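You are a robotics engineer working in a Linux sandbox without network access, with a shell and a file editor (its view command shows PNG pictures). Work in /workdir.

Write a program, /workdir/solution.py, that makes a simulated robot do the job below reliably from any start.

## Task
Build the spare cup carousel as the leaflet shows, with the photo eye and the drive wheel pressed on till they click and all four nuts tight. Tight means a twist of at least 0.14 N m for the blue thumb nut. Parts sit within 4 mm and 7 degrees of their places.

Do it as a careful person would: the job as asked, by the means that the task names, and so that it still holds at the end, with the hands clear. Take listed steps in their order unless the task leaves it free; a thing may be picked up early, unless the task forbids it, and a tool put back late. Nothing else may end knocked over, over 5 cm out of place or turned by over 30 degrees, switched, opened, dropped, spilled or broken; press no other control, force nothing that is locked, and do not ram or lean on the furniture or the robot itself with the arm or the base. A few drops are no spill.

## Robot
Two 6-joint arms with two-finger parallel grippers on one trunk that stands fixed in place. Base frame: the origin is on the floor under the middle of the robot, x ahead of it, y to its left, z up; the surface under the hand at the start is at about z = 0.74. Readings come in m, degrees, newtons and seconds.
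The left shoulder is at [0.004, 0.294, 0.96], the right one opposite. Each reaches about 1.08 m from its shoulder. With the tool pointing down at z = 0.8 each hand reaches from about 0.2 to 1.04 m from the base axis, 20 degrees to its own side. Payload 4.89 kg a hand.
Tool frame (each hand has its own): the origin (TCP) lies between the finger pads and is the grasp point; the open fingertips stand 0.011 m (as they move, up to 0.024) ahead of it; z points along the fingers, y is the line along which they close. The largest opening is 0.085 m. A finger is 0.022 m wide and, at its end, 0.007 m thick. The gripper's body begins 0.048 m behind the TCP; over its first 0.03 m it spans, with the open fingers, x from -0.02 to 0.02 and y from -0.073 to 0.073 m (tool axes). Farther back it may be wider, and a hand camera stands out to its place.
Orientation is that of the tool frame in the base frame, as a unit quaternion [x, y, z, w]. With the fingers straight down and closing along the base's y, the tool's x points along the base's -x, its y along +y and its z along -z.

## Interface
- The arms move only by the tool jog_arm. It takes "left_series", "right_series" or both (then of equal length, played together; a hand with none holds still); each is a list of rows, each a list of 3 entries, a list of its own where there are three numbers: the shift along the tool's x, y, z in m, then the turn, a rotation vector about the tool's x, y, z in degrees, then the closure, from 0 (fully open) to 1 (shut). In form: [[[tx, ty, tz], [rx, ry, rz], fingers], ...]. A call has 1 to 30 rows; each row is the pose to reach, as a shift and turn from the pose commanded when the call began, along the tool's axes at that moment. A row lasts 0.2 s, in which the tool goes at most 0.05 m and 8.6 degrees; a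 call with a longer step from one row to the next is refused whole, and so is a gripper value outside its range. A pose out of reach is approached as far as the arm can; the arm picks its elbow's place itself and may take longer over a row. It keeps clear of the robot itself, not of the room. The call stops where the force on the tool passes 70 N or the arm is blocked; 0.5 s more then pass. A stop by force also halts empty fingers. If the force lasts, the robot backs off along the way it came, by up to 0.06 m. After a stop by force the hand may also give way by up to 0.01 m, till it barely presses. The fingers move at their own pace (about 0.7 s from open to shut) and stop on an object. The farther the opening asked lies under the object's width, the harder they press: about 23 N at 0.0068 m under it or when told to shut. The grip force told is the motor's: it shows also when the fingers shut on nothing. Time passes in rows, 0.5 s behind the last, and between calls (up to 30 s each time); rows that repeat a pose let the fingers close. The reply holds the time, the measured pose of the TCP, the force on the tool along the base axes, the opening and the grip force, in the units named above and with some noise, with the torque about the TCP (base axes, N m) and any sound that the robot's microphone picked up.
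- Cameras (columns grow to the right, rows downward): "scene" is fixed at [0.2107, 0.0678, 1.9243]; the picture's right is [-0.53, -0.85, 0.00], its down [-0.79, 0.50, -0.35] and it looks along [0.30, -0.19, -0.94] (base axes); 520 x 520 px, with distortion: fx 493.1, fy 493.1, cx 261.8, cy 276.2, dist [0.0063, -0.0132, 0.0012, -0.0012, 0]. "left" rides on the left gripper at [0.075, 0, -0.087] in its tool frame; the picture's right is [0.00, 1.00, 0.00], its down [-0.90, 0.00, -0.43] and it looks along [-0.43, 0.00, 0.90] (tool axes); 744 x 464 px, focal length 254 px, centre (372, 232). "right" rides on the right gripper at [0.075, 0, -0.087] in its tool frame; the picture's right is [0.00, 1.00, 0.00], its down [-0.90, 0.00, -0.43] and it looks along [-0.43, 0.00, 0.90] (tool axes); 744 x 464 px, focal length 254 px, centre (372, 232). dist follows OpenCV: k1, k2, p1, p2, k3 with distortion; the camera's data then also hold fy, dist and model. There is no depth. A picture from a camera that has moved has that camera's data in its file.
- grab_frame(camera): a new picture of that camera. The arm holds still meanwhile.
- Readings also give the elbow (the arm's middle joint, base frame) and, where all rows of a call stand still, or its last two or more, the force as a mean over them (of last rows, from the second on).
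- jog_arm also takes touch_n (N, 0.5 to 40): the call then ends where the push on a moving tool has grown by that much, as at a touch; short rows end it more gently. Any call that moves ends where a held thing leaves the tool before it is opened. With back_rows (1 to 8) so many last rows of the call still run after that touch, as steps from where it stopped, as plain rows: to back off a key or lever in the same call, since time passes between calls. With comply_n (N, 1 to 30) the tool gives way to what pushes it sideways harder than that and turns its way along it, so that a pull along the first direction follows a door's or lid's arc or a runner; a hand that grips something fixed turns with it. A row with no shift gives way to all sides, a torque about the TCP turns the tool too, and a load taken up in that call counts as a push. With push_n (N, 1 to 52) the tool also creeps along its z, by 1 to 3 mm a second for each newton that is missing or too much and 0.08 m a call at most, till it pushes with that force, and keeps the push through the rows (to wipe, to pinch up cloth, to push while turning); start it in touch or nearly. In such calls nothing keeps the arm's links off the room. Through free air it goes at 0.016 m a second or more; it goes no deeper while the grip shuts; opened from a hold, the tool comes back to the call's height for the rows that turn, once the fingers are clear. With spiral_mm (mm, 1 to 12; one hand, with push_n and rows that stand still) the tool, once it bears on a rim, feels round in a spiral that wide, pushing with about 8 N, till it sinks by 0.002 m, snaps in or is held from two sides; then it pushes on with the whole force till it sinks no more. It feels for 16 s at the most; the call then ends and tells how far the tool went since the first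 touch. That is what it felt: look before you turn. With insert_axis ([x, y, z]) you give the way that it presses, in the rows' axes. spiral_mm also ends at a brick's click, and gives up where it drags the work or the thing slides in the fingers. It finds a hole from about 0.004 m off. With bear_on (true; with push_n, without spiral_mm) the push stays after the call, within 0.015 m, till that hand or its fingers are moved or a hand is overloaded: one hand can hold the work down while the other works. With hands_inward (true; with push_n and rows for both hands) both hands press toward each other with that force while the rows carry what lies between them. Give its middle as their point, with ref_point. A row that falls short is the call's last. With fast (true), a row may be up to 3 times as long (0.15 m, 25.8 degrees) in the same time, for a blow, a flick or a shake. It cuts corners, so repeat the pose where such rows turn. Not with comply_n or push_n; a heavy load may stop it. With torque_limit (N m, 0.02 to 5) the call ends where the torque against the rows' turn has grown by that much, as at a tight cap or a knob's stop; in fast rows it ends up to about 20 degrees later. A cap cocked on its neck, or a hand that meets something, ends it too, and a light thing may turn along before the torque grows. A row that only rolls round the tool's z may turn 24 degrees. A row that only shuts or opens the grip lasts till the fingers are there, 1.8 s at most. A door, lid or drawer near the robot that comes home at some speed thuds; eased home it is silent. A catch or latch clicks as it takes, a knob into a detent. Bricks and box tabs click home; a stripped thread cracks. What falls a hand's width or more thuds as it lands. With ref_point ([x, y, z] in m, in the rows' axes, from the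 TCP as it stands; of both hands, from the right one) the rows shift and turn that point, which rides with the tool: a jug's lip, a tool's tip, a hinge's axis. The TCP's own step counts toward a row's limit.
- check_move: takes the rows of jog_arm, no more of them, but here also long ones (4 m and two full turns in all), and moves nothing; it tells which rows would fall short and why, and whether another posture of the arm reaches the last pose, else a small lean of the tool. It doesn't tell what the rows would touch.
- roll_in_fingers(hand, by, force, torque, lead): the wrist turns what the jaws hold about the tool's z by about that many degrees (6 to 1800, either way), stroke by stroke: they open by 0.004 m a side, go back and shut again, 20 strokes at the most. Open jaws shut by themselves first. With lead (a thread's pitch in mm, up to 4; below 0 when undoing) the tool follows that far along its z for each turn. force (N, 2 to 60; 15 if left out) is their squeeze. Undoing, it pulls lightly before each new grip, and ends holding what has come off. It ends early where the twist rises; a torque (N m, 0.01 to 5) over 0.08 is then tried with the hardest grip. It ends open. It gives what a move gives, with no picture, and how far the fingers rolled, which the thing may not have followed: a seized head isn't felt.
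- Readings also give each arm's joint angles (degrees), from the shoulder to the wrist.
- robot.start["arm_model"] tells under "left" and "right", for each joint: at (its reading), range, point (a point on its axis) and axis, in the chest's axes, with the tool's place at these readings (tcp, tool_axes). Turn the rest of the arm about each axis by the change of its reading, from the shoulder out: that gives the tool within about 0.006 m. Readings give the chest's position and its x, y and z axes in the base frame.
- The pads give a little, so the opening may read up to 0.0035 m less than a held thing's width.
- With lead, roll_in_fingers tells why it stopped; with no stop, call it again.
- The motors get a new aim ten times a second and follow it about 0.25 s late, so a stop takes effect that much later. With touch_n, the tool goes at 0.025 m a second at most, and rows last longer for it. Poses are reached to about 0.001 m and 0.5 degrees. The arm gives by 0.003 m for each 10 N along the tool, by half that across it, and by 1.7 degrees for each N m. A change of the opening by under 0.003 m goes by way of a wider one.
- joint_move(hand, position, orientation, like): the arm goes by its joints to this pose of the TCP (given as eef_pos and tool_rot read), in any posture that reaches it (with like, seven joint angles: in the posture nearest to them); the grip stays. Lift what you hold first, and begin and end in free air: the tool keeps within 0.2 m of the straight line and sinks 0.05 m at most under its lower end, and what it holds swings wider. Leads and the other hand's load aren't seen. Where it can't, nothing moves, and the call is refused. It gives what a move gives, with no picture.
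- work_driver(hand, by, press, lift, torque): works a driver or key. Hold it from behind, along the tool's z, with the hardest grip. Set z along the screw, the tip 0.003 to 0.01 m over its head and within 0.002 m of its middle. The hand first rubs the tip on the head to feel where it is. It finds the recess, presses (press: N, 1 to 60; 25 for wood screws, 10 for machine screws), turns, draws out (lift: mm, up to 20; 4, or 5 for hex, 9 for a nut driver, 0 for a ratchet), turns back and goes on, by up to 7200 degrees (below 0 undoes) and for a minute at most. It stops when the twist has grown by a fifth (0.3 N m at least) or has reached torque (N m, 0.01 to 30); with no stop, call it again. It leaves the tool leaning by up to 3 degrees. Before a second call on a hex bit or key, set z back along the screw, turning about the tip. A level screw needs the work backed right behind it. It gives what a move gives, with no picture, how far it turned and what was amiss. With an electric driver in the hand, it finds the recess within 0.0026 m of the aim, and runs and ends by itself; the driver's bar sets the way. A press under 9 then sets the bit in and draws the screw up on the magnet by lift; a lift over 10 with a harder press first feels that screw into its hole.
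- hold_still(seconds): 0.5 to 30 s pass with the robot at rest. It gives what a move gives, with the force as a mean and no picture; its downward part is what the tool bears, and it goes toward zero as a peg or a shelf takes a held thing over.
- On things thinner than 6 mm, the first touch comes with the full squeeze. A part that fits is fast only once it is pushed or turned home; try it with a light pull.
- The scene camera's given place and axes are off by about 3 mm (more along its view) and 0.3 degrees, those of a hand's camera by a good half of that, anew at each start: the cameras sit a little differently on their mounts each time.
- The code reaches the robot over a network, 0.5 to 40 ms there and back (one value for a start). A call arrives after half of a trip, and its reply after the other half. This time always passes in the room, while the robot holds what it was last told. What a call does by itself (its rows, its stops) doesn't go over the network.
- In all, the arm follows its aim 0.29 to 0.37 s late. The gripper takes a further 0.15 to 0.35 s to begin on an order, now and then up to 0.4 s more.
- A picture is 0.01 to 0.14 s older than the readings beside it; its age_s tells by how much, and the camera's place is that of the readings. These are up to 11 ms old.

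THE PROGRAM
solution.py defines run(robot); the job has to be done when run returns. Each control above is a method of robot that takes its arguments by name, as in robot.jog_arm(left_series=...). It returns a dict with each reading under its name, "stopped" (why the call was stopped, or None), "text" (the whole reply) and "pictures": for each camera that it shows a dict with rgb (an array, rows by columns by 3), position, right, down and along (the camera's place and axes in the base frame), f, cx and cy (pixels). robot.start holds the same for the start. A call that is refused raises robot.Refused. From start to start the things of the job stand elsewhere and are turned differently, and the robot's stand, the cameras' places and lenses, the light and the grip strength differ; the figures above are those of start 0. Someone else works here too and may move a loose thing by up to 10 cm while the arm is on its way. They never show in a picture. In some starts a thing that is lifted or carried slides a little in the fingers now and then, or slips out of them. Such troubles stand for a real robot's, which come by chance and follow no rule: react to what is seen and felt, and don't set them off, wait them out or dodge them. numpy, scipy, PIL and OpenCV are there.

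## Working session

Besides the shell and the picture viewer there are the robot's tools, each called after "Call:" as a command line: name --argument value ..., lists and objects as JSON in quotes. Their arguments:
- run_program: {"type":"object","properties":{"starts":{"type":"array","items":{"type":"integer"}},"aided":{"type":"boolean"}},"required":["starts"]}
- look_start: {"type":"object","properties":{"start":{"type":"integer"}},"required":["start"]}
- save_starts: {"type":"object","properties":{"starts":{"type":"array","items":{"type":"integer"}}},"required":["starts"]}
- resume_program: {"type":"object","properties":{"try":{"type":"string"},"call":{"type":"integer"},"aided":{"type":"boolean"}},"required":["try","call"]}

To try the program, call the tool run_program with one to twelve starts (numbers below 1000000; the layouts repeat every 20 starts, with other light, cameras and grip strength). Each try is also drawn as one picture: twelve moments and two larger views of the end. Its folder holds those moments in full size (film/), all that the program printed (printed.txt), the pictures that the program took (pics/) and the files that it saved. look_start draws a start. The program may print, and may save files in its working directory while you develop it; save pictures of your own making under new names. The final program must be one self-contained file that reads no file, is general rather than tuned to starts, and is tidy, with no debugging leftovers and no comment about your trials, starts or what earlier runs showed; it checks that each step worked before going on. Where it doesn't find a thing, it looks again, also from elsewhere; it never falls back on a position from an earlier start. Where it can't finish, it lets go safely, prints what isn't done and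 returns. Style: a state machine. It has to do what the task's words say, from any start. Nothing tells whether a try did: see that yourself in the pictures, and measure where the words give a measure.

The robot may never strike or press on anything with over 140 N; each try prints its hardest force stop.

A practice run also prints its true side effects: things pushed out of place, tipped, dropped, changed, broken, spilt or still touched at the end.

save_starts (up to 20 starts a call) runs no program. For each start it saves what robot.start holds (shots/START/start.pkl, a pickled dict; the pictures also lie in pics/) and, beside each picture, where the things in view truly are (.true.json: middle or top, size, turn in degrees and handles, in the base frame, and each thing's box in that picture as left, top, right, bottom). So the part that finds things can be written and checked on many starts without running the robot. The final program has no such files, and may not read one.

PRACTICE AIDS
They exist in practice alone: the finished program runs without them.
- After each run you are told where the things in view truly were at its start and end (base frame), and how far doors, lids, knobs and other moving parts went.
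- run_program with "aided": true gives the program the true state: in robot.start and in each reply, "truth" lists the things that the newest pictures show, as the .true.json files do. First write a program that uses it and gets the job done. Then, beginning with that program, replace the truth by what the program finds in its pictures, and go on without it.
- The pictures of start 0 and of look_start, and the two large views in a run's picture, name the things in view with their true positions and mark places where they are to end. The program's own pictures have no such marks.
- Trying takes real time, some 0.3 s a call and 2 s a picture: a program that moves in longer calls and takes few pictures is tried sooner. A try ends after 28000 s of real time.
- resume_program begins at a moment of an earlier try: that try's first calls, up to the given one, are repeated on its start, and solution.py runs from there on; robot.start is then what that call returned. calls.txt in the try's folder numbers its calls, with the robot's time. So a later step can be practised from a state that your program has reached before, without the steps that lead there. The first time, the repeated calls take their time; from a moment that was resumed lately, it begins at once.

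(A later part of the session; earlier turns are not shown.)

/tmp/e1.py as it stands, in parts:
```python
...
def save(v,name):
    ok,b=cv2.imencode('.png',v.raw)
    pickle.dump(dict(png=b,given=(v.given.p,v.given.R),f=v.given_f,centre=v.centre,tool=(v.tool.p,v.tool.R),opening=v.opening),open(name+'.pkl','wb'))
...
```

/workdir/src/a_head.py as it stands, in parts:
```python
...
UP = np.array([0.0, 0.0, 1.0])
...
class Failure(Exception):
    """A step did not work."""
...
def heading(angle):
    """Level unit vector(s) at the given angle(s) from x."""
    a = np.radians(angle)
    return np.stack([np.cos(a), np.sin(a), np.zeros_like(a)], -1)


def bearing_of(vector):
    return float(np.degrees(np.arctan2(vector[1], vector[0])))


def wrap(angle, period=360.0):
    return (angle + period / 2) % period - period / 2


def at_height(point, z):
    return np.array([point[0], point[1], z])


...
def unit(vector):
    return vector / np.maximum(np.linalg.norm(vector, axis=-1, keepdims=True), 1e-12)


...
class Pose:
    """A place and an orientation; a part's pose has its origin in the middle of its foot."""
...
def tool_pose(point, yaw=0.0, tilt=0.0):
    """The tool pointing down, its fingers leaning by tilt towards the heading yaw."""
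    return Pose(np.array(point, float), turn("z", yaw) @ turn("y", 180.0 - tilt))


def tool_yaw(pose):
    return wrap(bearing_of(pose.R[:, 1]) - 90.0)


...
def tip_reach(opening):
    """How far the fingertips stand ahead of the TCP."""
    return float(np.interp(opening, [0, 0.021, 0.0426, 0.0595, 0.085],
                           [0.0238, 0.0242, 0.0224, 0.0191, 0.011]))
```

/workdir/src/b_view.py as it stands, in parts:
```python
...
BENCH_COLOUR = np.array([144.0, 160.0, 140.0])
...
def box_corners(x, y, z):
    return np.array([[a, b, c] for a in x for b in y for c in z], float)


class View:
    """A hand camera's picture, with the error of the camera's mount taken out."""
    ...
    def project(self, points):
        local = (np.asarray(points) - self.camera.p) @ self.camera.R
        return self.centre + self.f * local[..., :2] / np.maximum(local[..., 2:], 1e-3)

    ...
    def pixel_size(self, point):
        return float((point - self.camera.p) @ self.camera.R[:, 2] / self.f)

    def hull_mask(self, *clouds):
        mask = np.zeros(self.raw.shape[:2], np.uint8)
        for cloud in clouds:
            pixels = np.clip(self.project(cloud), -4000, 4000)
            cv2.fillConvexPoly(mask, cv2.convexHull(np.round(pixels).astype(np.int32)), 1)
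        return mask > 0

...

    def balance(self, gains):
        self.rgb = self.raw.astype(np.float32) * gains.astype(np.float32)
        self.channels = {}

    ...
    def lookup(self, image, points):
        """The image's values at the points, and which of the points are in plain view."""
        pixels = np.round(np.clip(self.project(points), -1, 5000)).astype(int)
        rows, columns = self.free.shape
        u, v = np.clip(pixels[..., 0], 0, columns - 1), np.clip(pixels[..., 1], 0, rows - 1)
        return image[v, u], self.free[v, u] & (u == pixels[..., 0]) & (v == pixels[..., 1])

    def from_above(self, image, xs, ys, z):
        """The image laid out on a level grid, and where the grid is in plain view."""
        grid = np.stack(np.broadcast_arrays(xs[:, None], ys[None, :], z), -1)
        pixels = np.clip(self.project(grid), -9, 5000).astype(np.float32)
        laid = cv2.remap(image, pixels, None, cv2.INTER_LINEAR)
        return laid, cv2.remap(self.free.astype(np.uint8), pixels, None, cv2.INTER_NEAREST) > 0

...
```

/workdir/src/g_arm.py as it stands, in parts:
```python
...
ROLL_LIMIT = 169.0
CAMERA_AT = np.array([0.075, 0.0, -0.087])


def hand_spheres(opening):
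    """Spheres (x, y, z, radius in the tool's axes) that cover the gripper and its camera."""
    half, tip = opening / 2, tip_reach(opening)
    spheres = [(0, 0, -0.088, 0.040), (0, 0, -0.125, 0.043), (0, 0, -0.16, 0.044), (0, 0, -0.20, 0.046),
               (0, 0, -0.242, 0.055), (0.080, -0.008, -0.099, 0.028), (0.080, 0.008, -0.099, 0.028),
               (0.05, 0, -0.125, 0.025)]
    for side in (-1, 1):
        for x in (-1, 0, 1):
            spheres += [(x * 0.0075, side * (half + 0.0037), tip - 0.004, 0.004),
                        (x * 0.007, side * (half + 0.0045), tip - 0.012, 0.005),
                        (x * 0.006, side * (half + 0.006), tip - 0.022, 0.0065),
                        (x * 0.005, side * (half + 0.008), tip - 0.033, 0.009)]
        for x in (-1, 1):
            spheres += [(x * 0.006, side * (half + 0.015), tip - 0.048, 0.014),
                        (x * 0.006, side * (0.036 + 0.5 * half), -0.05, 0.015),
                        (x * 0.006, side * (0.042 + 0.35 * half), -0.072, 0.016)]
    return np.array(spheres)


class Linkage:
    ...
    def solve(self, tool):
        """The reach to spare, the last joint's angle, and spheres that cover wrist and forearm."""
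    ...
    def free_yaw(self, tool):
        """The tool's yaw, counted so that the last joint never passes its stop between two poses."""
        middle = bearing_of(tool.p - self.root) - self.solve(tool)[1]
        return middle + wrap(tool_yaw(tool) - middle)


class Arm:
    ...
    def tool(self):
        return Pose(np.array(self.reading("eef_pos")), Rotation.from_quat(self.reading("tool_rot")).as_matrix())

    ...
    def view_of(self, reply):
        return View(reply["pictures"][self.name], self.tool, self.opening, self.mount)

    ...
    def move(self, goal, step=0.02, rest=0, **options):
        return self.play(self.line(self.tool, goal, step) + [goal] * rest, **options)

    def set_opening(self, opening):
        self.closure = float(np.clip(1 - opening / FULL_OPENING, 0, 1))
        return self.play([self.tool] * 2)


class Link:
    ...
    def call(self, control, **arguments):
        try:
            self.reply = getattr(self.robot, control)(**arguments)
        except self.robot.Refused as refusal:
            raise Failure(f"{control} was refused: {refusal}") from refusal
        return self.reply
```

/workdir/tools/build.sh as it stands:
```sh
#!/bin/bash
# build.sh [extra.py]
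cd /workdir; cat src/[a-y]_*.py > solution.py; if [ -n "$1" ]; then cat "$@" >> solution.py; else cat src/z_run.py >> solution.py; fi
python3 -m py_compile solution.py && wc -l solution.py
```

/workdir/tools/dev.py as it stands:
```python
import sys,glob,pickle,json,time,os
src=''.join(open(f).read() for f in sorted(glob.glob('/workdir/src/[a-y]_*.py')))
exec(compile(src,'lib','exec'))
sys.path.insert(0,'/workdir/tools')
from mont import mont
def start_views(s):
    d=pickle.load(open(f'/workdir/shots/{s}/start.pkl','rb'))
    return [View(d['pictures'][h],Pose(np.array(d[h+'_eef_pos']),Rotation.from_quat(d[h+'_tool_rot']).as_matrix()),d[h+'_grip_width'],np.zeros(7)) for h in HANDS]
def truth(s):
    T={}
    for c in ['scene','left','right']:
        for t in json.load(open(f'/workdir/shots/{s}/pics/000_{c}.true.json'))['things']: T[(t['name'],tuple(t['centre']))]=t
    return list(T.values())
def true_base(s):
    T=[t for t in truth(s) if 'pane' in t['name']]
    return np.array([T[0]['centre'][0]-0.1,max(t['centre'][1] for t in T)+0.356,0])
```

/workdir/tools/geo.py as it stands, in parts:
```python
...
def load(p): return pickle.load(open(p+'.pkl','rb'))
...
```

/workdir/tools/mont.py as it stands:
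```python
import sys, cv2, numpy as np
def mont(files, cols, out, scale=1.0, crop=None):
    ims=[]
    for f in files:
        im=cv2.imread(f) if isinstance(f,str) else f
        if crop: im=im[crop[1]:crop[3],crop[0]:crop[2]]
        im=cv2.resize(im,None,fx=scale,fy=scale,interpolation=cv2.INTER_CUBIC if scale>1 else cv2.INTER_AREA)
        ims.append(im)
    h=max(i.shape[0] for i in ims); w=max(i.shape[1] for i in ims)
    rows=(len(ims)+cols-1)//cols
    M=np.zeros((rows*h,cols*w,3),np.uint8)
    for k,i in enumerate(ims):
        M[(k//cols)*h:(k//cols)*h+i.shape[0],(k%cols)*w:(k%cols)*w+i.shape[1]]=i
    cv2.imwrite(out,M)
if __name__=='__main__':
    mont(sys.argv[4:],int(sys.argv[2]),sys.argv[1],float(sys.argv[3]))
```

Call:
run_program --starts '[5,9,17,19]'

```text
start 5: the program crashed; ended at 4 s after 3 calls; force stops 0; side effects: none; picture: runs/006_start5/film.png
truly, at the start (base frame, m): yellow ball roller middle [0.573, -0.261, 0.76], turned -8.0 degrees; yellow ball roller middle [0.577, -0.211, 0.76], turned 72.0 degrees; yellow ball roller middle [0.605, -0.33, 0.76], turned 7.0 degrees; yellow ball roller middle [0.556, -0.037, 0.76], turned -170.0 degrees; yellow ball roller middle [0.509, -0.301, 0.76], turned 40.0 degrees; yellow ball roller middle [0.524, -0.389, 0.76], turned 111.0 degrees; ball bearing middle [0.492, 0.044, 0.747], turned -24.0 degrees; green gear motor middle [0.582, -0.122, 0.757], turned -118.0 degrees; carousel deck middle [0.656, 0.522, 0.758], turned 106.0 degrees; hub ring middle [0.702, -0.135, 0.746], turned -166.0 degrees; curved drum pane middle [0.745, -0.232, 0.825], turned 0.0 degrees; curved drum pane middle [0.745, -0.268, 0.825], turned 0.0 degrees; curved drum pane middle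 [0.745, -0.304, 0.825], turned 0.0 degrees; red photo eye middle [0.463, 0.165, 0.747], turned 153.0 degrees; orange drive wheel middle [0.624, -0.384, 0.747], turned -164.0 degrees; blue thumb nut middle [0.885, -0.374, 0.747], turned -170.0 degrees
truly, at the end (base frame, m): yellow ball roller middle [0.573, -0.261, 0.76], turned -8.0 degrees; yellow ball roller middle [0.577, -0.211, 0.76], turned 72.0 degrees; yellow ball roller middle [0.605, -0.33, 0.76], turned 7.0 degrees; yellow ball roller middle [0.556, -0.037, 0.76], turned -170.0 degrees; yellow ball roller middle [0.509, -0.301, 0.76], turned 40.0 degrees; yellow ball roller middle [0.524, -0.389, 0.76], turned 111.0 degrees; ball bearing middle [0.492, 0.044, 0.747], turned -24.0 degrees; green gear motor middle [0.582, -0.122, 0.757], turned -118.0 degrees; carousel deck middle [0.656, 0.522, 0.758], turned 106.0 degrees; hub ring middle [0.702, -0.135, 0.746], turned -166.0 degrees; curved drum pane middle [0.745, -0.232, 0.825], turned 0.0 degrees; curved drum pane middle [0.745, -0.268, 0.825], turned 0.0 degrees; curved drum pane middle [0.745, -0.304, 0.825], turned 0.0 degrees; red photo eye middle [0.463, 0.165, 0.747], turned 153.0 degrees; orange drive wheel middle [0.624, -0.384, 0.747], turned -164.0 degrees; blue thumb nut middle [0.885, -0.374, 0.747], turned -170.0 degrees
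Traceback (most recent call last):
  File "solution.py", line 575, in run
    a.move(g,0.04,rest=1); pic(a,f'{h}_s{i}')
                           ~~~^^^^^^^^^^^^^^^
  File "solution.py", line 566, in pic
    v=a.view_of(L.call('grab_frame',camera=a.name)); save(v,name); return v
  File "solution.py", line 508, in view_of
    return View(reply["pictures"][self.name], self.tool, self.opening, self.mount)
                                              ^^^^^^^^^
  File "solution.py", line 497, in tool
    return Pose(np.array(self.reading("eef_pos")), Rotation.from_quat(self.reading("tool_rot")).as_matrix())
                         ~~~~~~~~~~~~^^^^^^^^^^^
  File "solution.py", line 493, in reading
    return self.link.reply[f"{self.name}_{what}"]
           ~~~~~~~~~~~~~~~^^^^^^^^^^^^^^^^^^^^^^^
KeyError: 'right_eef_pos'

start 9: the program crashed; ended at 5 s after 3 calls; force stops 0; side effects: none; picture: runs/006_start9/film.png
truly, at the start (base frame, m): yellow ball roller middle [0.478, -0.423, 0.76], turned -52.0 degrees; yellow ball roller middle [0.582, -0.316, 0.76], turned 100.0 degrees; yellow ball roller middle [0.578, -0.441, 0.76], turned 134.0 degrees; yellow ball roller middle [0.451, -0.274, 0.76], turned -124.0 degrees; yellow ball roller middle [0.578, -0.224, 0.76], turned 167.0 degrees; yellow ball roller middle [0.493, -0.492, 0.76], turned -67.0 degrees; ball bearing middle [0.424, -0.197, 0.747], turned -127.0 degrees; green gear motor middle [0.507, -0.159, 0.757], turned -11.0 degrees; carousel deck middle [0.611, 0.297, 0.758], turned 83.0 degrees; hub ring middle [0.69, -0.185, 0.746], turned 27.0 degrees; curved drum pane middle [0.695, -0.332, 0.825], turned 0.0 degrees; curved drum pane middle [0.695, -0.368, 0.825], turned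 0.0 degrees; curved drum pane middle [0.695, -0.404, 0.825], turned 0.0 degrees; red photo eye middle [0.43, -0.119, 0.747], turned -105.0 degrees; orange drive wheel middle [0.474, -0.34, 0.747], turned -156.0 degrees; blue thumb nut middle [0.579, -0.513, 0.747], turned -87.0 degrees
truly, at the end (base frame, m): yellow ball roller middle [0.478, -0.423, 0.76], turned -52.0 degrees; yellow ball roller middle [0.582, -0.316, 0.76], turned 100.0 degrees; yellow ball roller middle [0.578, -0.441, 0.76], turned 134.0 degrees; yellow ball roller middle [0.451, -0.274, 0.76], turned -124.0 degrees; yellow ball roller middle [0.578, -0.224, 0.76], turned 167.0 degrees; yellow ball roller middle [0.493, -0.492, 0.76], turned -67.0 degrees; ball bearing middle [0.424, -0.197, 0.747], turned -127.0 degrees; green gear motor middle [0.507, -0.159, 0.757], turned -11.0 degrees; carousel deck middle [0.611, 0.297, 0.758], turned 83.0 degrees; hub ring middle [0.69, -0.185, 0.746], turned 27.0 degrees; curved drum pane middle [0.695, -0.332, 0.825], turned 0.0 degrees; curved drum pane middle [0.695, -0.368, 0.825], turned 0.0 degrees; curved drum pane middle [0.695, -0.404, 0.825], turned 0.0 degrees; red photo eye middle [0.43, -0.119, 0.747], turned -105.0 degrees; orange drive wheel middle [0.474, -0.34, 0.747], turned -156.0 degrees; blue thumb nut middle [0.579, -0.513, 0.747], turned -87.0 degrees
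Traceback (most recent call last):
  File "solution.py", line 575, in run
    a.move(g,0.04,rest=1); pic(a,f'{h}_s{i}')
                           ~~~^^^^^^^^^^^^^^^
  File "solution.py", line 566, in pic
    v=a.view_of(L.call('grab_frame',camera=a.name)); save(v,name); return v
  File "solution.py", line 508, in view_of
    return View(reply["pictures"][self.name], self.tool, self.opening, self.mount)
                                              ^^^^^^^^^
  File "solution.py", line 497, in tool
    return Pose(np.array(self.reading("eef_pos")), Rotation.from_quat(self.reading("tool_rot")).as_matrix())
                         ~~~~~~~~~~~~^^^^^^^^^^^
  File "solution.py", line 493, in reading
    return self.link.reply[f"{self.name}_{what}"]
           ~~~~~~~~~~~~~~~^^^^^^^^^^^^^^^^^^^^^^^
KeyError: 'right_eef_pos'

start 17: the program crashed; ended at 6 s after 3 calls; force stops 0; side effects: none; picture: runs/006_start17/film.png
truly, at the start (base frame, m): yellow ball roller middle [0.429, -0.326, 0.76], turned -91.0 degrees; yellow ball roller middle [0.589, -0.556, 0.76], turned 180.0 degrees; yellow ball roller middle [0.427, -0.461, 0.76], turned 12.0 degrees; yellow ball roller middle [0.363, -0.132, 0.76], turned -148.0 degrees; yellow ball roller middle [0.43, -0.536, 0.76], turned -173.0 degrees; yellow ball roller middle [0.521, -0.424, 0.76], turned 122.0 degrees; ball bearing middle [0.697, -0.132, 0.747], turned -134.0 degrees; green gear motor middle [0.409, -0.223, 0.757], turned -91.0 degrees; carousel deck middle [0.598, 0.307, 0.758], turned -99.0 degrees; hub ring middle [0.561, -0.266, 0.746], turned -179.0 degrees; curved drum pane middle [0.645, -0.382, 0.825], turned 0.0 degrees; curved drum pane middle [0.645, -0.418, 0.825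], turned 0.0 degrees; curved drum pane middle [0.645, -0.454, 0.825], turned 0.0 degrees; red photo eye middle [0.489, -0.353, 0.747], turned 4.0 degrees; orange drive wheel middle [0.421, -0.146, 0.747], turned -63.0 degrees; blue thumb nut middle [0.728, -0.519, 0.747], turned 84.0 degrees
truly, at the end (base frame, m): yellow ball roller middle [0.429, -0.326, 0.76], turned -91.0 degrees; yellow ball roller middle [0.589, -0.556, 0.76], turned 180.0 degrees; yellow ball roller middle [0.427, -0.461, 0.76], turned 12.0 degrees; yellow ball roller middle [0.363, -0.132, 0.76], turned -148.0 degrees; yellow ball roller middle [0.43, -0.536, 0.76], turned -173.0 degrees; yellow ball roller middle [0.521, -0.424, 0.76], turned 122.0 degrees; ball bearing middle [0.697, -0.132, 0.747], turned -134.0 degrees; green gear motor middle [0.409, -0.223, 0.757], turned -91.0 degrees; carousel deck middle [0.598, 0.307, 0.758], turned -99.0 degrees; hub ring middle [0.561, -0.266, 0.746], turned -179.0 degrees; curved drum pane middle [0.645, -0.382, 0.825], turned 0.0 degrees; curved drum pane middle [0.645, -0.418, 0.825], turned 0.0 degrees; curved drum pane middle [0.645, -0.454, 0.825], turned 0.0 degrees; red photo eye middle [0.489, -0.353, 0.747], turned 4.0 degrees; orange drive wheel middle [0.421, -0.146, 0.747], turned -63.0 degrees; blue thumb nut middle [0.728, -0.519, 0.747], turned 84.0 degrees
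Traceback (most recent call last):
  File "solution.py", line 575, in run
    a.move(g,0.04,rest=1); pic(a,f'{h}_s{i}')
                           ~~~^^^^^^^^^^^^^^^
  File "solution.py", line 566, in pic
    v=a.view_of(L.call('grab_frame',camera=a.name)); save(v,name); return v
  File "solution.py", line 508, in view_of
    return View(reply["pictures"][self.name], self.tool, self.opening, self.mount)
                                              ^^^^^^^^^
  File "solution.py", line 497, in tool
    return Pose(np.array(self.reading("eef_pos")), Rotation.from_quat(self.reading("tool_rot")).as_matrix())
                         ~~~~~~~~~~~~^^^^^^^^^^^
  File "solution.py", line 493, in reading
    return self.link.reply[f"{self.name}_{what}"]
           ~~~~~~~~~~~~~~~^^^^^^^^^^^^^^^^^^^^^^^
KeyError: 'right_eef_pos'

start 19: the program crashed; ended at 4 s after 3 calls; force stops 0; side effects: none; picture: runs/006_start19/film.png
truly, at the start (base frame, m): yellow ball roller middle [0.637, -0.032, 0.76], turned 173.0 degrees; yellow ball roller middle [0.725, -0.16, 0.76], turned -167.0 degrees; yellow ball roller middle [0.587, -0.212, 0.76], turned -16.0 degrees; yellow ball roller middle [0.725, -0.314, 0.76], turned -19.0 degrees; yellow ball roller middle [1.0, -0.171, 0.76], turned -147.0 degrees; yellow ball roller middle [0.615, -0.149, 0.76], turned 142.0 degrees; ball bearing middle [0.713, -0.025, 0.747], turned -128.0 degrees; green gear motor middle [0.674, -0.216, 0.757], turned 98.0 degrees; carousel deck middle [0.737, 0.552, 0.758], turned 108.0 degrees; hub ring middle [0.866, -0.055, 0.746], turned 135.0 degrees; curved drum pane middle [0.845, -0.182, 0.825], turned 0.0 degrees; curved drum pane middle [0.845, -0.218, 0.825],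 turned 0.0 degrees; curved drum pane middle [0.845, -0.254, 0.825], turned 0.0 degrees; red photo eye middle [0.652, -0.294, 0.747], turned 43.0 degrees; orange drive wheel middle [0.867, -0.368, 0.747], turned -132.0 degrees; blue thumb nut middle [0.599, 0.103, 0.747], turned 57.0 degrees
truly, at the end (base frame, m): yellow ball roller middle [0.637, -0.032, 0.76], turned 173.0 degrees; yellow ball roller middle [0.725, -0.16, 0.76], turned -167.0 degrees; yellow ball roller middle [0.587, -0.212, 0.76], turned -16.0 degrees; yellow ball roller middle [0.725, -0.314, 0.76], turned -19.0 degrees; yellow ball roller middle [1.0, -0.171, 0.76], turned -147.0 degrees; yellow ball roller middle [0.615, -0.149, 0.76], turned 142.0 degrees; ball bearing middle [0.713, -0.025, 0.747], turned -128.0 degrees; green gear motor middle [0.674, -0.216, 0.757], turned 98.0 degrees; carousel deck middle [0.737, 0.552, 0.758], turned 108.0 degrees; hub ring middle [0.866, -0.055, 0.746], turned 135.0 degrees; curved drum pane middle [0.845, -0.182, 0.825], turned 0.0 degrees; curved drum pane middle [0.845, -0.218, 0.825], turned 0.0 degrees; curved drum pane middle [0.845, -0.254, 0.825], turned 0.0 degrees; red photo eye middle [0.652, -0.294, 0.747], turned 43.0 degrees; orange drive wheel middle [0.867, -0.368, 0.747], turned -132.0 degrees; blue thumb nut middle [0.599, 0.103, 0.747], turned 57.0 degrees
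Traceback (most recent call last):
  File "solution.py", line 575, in run
    a.move(g,0.04,rest=1); pic(a,f'{h}_s{i}')
                           ~~~^^^^^^^^^^^^^^^
  File "solution.py", line 566, in pic
    v=a.view_of(L.call('grab_frame',camera=a.name)); save(v,name); return v
  File "solution.py", line 508, in view_of
    return View(reply["pictures"][self.name], self.tool, self.opening, self.mount)
                                              ^^^^^^^^^
  File "solution.py", line 497, in tool
    return Pose(np.array(self.reading("eef_pos")), Rotation.from_quat(self.reading("tool_rot")).as_matrix())
                         ~~~~~~~~~~~~^^^^^^^^^^^
  File "solution.py", line 493, in reading
    return self.link.reply[f"{self.name}_{what}"]
           ~~~~~~~~~~~~~~~^^^^^^^^^^^^^^^^^^^^^^^
KeyError: 'right_eef_pos'
```

```bash
cd /workdir; python3 - <<'E'
p='src/g_arm.py'; s=open(p).read()
s=s.replace('''        middle = bearing_of(tool.p - self.root) - self.solve(tool)[1]
        return middle + wrap(tool_yaw(tool) - middle)''','''        roll = self.solve(tool)[1]
        return wrap(tool_yaw(tool) - roll) + roll''')
s=s.replace('''            self.reply = getattr(self.robot, control)(**arguments)
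        except self.robot.Refused as refusal:
            raise Failure(f"{control} was refused: {refusal}") from refusal
        return self.reply''','''            reply = getattr(self.robot, control)(**arguments)
        except self.robot.Refused as refusal:
            raise Failure(f"{control} was refused: {refusal}") from refusal
        self.reply = {**self.reply, **reply}
        return reply''')
open(p,'w').write(s)
s=open('/tmp/e1.py').read()
s+='''    if abs(B[0]-0.745)<0.01:
        A['left'].move(tool_pose([0.55,0.0,0.98],0,0),0.04,rest=1)
        A['right'].move(tool_pose([0.5,-0.22,1.02],90,60),0.04,rest=1)
        pic(A['right'],'hand0'); save(A['left'].view_of(L.call('grab_frame',camera='left')),'hand0_l')
        A['left'].move(tool_pose([0.55,0.0,0.98],-90,0),0.04,rest=1)
        pic(A['right'],'hand1'); save(A['left'].view_of(L.call('grab_frame',camera='left')),'hand1_l')
        for i,o in enumerate((0.06,0.04,0.02,0.0)):
            A['left'].set_opening(o); pic(A['left'],f'open{i}')
        pic(A['right'],'hand2')
'''
open('/tmp/e1.py','w').write(s)
E
tools/build.sh /tmp/e1.py; cat >> tools/dev.py <<'E'
def load_view(path,mount=None):
    d=pickle.load(open(path if path.endswith('.pkl') else path+'.pkl','rb'))
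    R=d['given'][1]
    pic=dict(rgb=cv2.imdecode(d['png'],1),position=d['given'][0],right=R[:,0],down=R[:,1],along=R[:,2],f=d['f'],cx=d['centre'][0]+.5,cy=d['centre'][1]+.5)
    v=View(pic,Pose(*d['tool']),d['opening'],d.get('mount',np.zeros(7)) if mount is None else mount)
    if 'gains' in d: v.balance(d['gains'])
    v.extra=d
    return v
def last(n=1): return sorted(glob.glob('/workdir/runs/*'))[-n]
E
```

```text
595 solution.py
```

Call:
run_program --starts '[19]'

```text
start 19: the program ran to its end; ended at 65 s after 41 calls; force stops 0; side effects: none; picture: runs/007_start19/film.png
truly, at the start (base frame, m): yellow ball roller middle [0.637, -0.032, 0.76], turned 173.0 degrees; yellow ball roller middle [0.725, -0.16, 0.76], turned -167.0 degrees; yellow ball roller middle [0.587, -0.212, 0.76], turned -16.0 degrees; yellow ball roller middle [0.725, -0.314, 0.76], turned -19.0 degrees; yellow ball roller middle [1.0, -0.171, 0.76], turned -147.0 degrees; yellow ball roller middle [0.615, -0.149, 0.76], turned 142.0 degrees; ball bearing middle [0.713, -0.025, 0.747], turned -128.0 degrees; green gear motor middle [0.674, -0.216, 0.757], turned 98.0 degrees; carousel deck middle [0.737, 0.552, 0.758], turned 108.0 degrees; hub ring middle [0.866, -0.055, 0.746], turned 135.0 degrees; curved drum pane middle [0.845, -0.182, 0.825], turned 0.0 degrees; curved drum pane middle [0.845, -0.218, 0.825], turned 0.0 degrees; curved drum pane middle [0.845, -0.254, 0.825], turned 0.0 degrees; red photo eye middle [0.652, -0.294, 0.747], turned 43.0 degrees; orange drive wheel middle [0.867, -0.368, 0.747], turned -132.0 degrees; blue thumb nut middle [0.599, 0.103, 0.747], turned 57.0 degrees
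truly, at the end (base frame, m): yellow ball roller middle [0.637, -0.032, 0.76], turned 173.0 degrees; yellow ball roller middle [0.725, -0.16, 0.76], turned -167.0 degrees; yellow ball roller middle [0.587, -0.212, 0.76], turned -16.0 degrees; yellow ball roller middle [0.725, -0.314, 0.76], turned -19.0 degrees; yellow ball roller middle [1.0, -0.171, 0.76], turned -147.0 degrees; yellow ball roller middle [0.615, -0.149, 0.76], turned 142.0 degrees; ball bearing middle [0.713, -0.025, 0.747], turned -128.0 degrees; green gear motor middle [0.674, -0.216, 0.757], turned 98.0 degrees; carousel deck middle [0.737, 0.552, 0.758], turned 108.0 degrees; hub ring middle [0.866, -0.055, 0.746], turned 135.0 degrees; curved drum pane middle [0.845, -0.182, 0.825], turned 0.0 degrees; curved drum pane middle [0.845, -0.218, 0.825], turned 0.0 degrees; curved drum pane middle [0.845, -0.254, 0.825], turned 0.0 degrees; red photo eye middle [0.652, -0.294, 0.747], turned 43.0 degrees; orange drive wheel middle [0.867, -0.368, 0.747], turned -132.0 degrees; blue thumb nut middle [0.599, 0.103, 0.747], turned 57.0 degrees
right [-0.2  0.7  2.3  1.4 -0.8 -3.5 -6. ] [0.7451 0.175  0.    ] 0.19 0.95
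left [ 0.3 -1.3 -0.6 -1.2  1.9  0.7 -3.8] [0.7447 0.1738 0.    ] 0.03 0.98
```

```bash
cd /workdir; cat > /tmp/t3.py <<'E'
exec(open('/workdir/tools/dev.py').read())
D='runs/007_start19/'
ims=[]
for n in('hand0','hand1'):
    v=load_view(D+n); l=load_view(D+n+'_l'); im=(255*(v.raw[:,:,::-1]/255.)**0.6).astype(np.uint8); im=cv2.resize(im,None,fx=2,fy=2,interpolation=cv2.INTER_CUBIC)
    for s in hand_spheres(l.opening):
        c=l.tool@s[:3]; u=(v.project(c)+.5)*2; cv2.circle(im,(int(u[0]),int(u[1])),int(2*s[3]/v.pixel_size(c)),(0,0,255),1)
    ims.append(im[0:928,300:1200])
top=np.hstack(ims); ims=[]
for i in range(4):
    v=load_view(D+f'open{i}'); im=(255*(v.raw[:,:,::-1]/255.)**0.6).astype(np.uint8); im[~v.free,2]=140; ims.append(im[220:,147:597])
cv2.imwrite('view/a.png',np.vstack([top,np.hstack(ims)]))
E
python3 /tmp/t3.py
```

```text
(no output)
```

View /workdir/view/a.png

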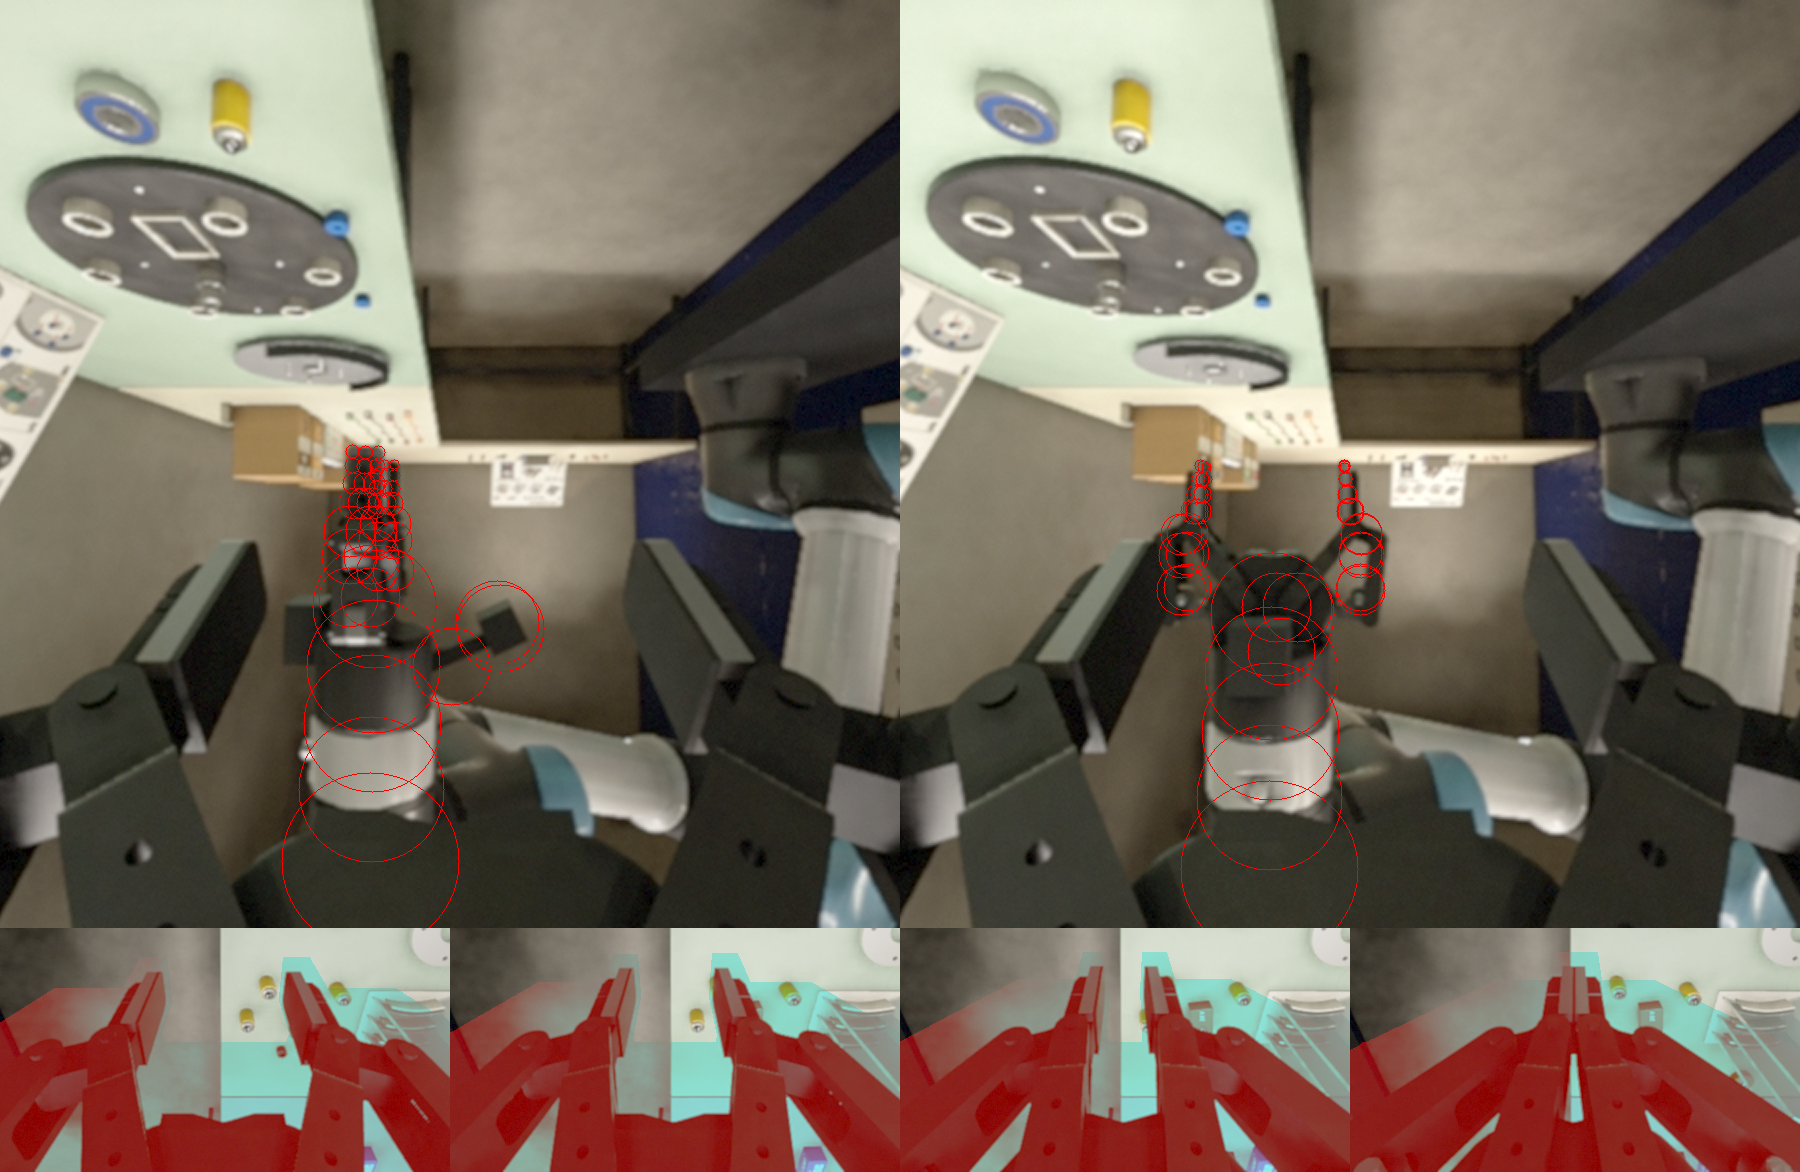

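```bash
cd /workdir; python3 - <<'E'
p='src/g_arm.py'; s=open(p).read()
s=s.replace('''(0, 0, -0.242, 0.055), (0.080, -0.008, -0.099, 0.028), (0.080, 0.008, -0.099, 0.028),
               (0.05, 0, -0.125, 0.025)]''','''(0, 0, -0.242, 0.055), (0.080, 0, -0.099, 0.023), (0.055, 0, -0.116, 0.02),
               (-0.036, 0, -0.096, 0.023), (-0.036, 0, -0.116, 0.023)]''')
s=s.replace("CAMERA_AT = np.array([0.075, 0.0, -0.087])\n","")
open(p,'w').write(s)
p='src/b_view.py'; s=open(p).read()
a=s.index('    def hull_mask'); b=s.index('    def balance')
s=s[:a]+'''    def hull_mask(self, *outlines):
        """The picture's pixels that lie within the hull of one of the groups of pixels."""
        mask = np.zeros(self.raw.shape[:2], np.uint8)
        for pixels in outlines:
            corners = np.round(np.clip(pixels, -4000, 4000)).astype(np.int32)
            cv2.fillConvexPoly(mask, cv2.convexHull(corners), 1)
        return mask > 0

    def clear_of_fingers(self):
        half, tip = self.opening / 2, tip_reach(self.opening)
        rows, columns = self.raw.shape[:2]
        outlines = [np.array([[0, 0.85], [1, 0.85], [0, 1], [1, 1]]) * [columns, rows]]
        for side in (-1, 1):
            pad = box_corners((-0.011, 0.0105), (side * (half + 0.0003), side * (half + 0.007)),
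                              (tip - 0.038, tip))
            back = box_corners((0.009,), (side * (half + 0.013),), (tip - 0.038, tip - 0.012))
            knuckle = box_corners((0.0, 0.0135), (side * (half + 0.002), side * (half + 0.021)),
                                  (tip - 0.055, tip - 0.038))
            pad, back, knuckle = (self.project(self.tool @ box) for box in (pad, back, knuckle))
            inner = knuckle[np.argmin(side * knuckle[:, 0]), 0]
            outer = columns / 2 + side * (0.47 * columns + 1500 * half)
            outlines += [np.vstack([pad, back]),
                         np.vstack([knuckle, [[inner, rows], [outer, rows], [outer, 0.89 * rows]]])]
        return cv2.dilate(self.hull_mask(*outlines).astype(np.uint8), np.ones((5, 5))) == 0

'''+s[b:]
open(p,'w').write(s)
E
cat > /tmp/t3.py <<'E'
exec(open('/workdir/tools/dev.py').read())
D='runs/007_start19/'
ims=[]
for n in ['left_s0']+[f'open{i}' for i in range(4)]:
    v=load_view(D+n,np.array([0.3,-1.3,-0.6,-1.2,1.9,0.7,-3.8])/1000); im=(255*(v.raw[:,:,::-1]/255.)**0.6).astype(np.uint8); im[~v.free,2]=140; ims.append(im[240:,:400])
top=np.hstack(ims)
rows={}; st={}
for s in range(20):
    B=true_base(s); V=start_views(s); done=set()
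    for v in V:
        g,seen=v.from_above(v.rgb,np.arange(B[0]-0.2,B[0]+0.2,0.005),np.arange(B[1]-0.58,B[1]+0.58,0.005),0.74)
        g=g[seen]; m=np.median(g,0); g=g[(g[:,1]/(g[:,0]+g[:,2]+1)>0.97*m[1]/(m[0]+m[2]))]; v.balance(BENCH_COLOUR/np.median(g,0))
        for t in truth(s):
            k=t['name'].split()[-1]; c=np.array(t['centre'])
            if k in done or k=='pane' or not v.lookup(v.free,c[None])[1][0]: continue
            u=v.project(c); r=0.035/v.pixel_size(c)*(2 if k=='ring' else 4 if k=='deck' else 1)
            if k=='deck' and v is V[0]: continue
            done.add(k)
            im=cv2.getRectSubPix(v.rgb,(int(2*r),int(2*r)),tuple(u)); rows.setdefault(k,[]).append(cv2.resize(np.clip(im,0,255).astype(np.uint8)[:,:,::-1],(100,100),interpolation=cv2.INTER_CUBIC))
            a=heading(np.arange(0,360,30.))
            P={'nut':c+a*0.007+UP*0.007,'eye':c+a*0.006+UP*0.006,'wheel':c+a*0.018+UP*0.007,'bearing':c+a*0.017+UP*0.007,'motor':c+a*0.009+UP*0.003,'ring':c+a*0.035+UP*0.006,'deck':c+a*0.08,'roller':c-UP*0.008+0.012*unit(at_height(v.camera.p-c,0))+0*a}[k]
            st.setdefault(k,[]).append(np.median(v.lookup(v.rgb,P)[0],0))
for k,v in st.items():
    v=np.array(v); ch=v/v.sum(1,keepdims=True)
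    print(k,len(v),'rgb',v.min(0).round(),np.median(v,0).round(),v.max(0).round(),'chroma',ch.min(0).round(2),np.median(ch,0).round(2),ch.max(0).round(2))
M=np.vstack([np.hstack(r+[r[0]*0]*(20-len(r))) for r in rows.values()])
cv2.imwrite('view/a.png',np.vstack([top,M]))
E
python3 /tmp/t3.py
```

```text
roller 20 rgb [73. 62.  7.] [106.  87.  20.] [171. 149.  64.] chroma [0.41 0.38 0.04] [0.49 0.41 0.1 ] [0.54 0.43 0.2 ]
bearing 20 rgb [35. 50. 82.] [52. 64. 98.] [152. 151. 153.] chroma [0.19 0.28 0.34] [0.25 0.3  0.46] [0.33 0.33 0.52]
motor 20 rgb [39. 82. 69.] [ 58. 102.  88.] [104. 135. 123.] chroma [0.2  0.37 0.34] [0.24 0.41 0.35] [0.29 0.44 0.36]
eye 20 rgb [112.  22.  17.] [143.  50.  42.] [186. 118. 115.] chroma [0.43 0.13 0.1 ] [0.6  0.21 0.17] [0.77 0.3  0.28]
wheel 19 rgb [107.  76.  40.] [169. 113.  82.] [185. 155. 136.] chroma [0.37 0.28 0.14] [0.46 0.3  0.23] [0.58 0.34 0.29]
nut 19 rgb [ 39.  82. 134.] [ 58.  97. 162.] [102. 127. 178.] chroma [0.13 0.3  0.43] [0.19 0.31 0.51] [0.25 0.33 0.56]
deck 20 rgb [103. 104. 103.] [113. 111. 113.] [123. 120. 121.] chroma [0.33 0.33 0.33] [0.34 0.33 0.33] [0.34 0.34 0.34]
ring 18 rgb [118. 123. 119.] [175. 173. 167.] [208. 209. 208.] chroma [0.33 0.33 0.32] [0.34 0.33 0.32] [0.35 0.34 0.33]
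```

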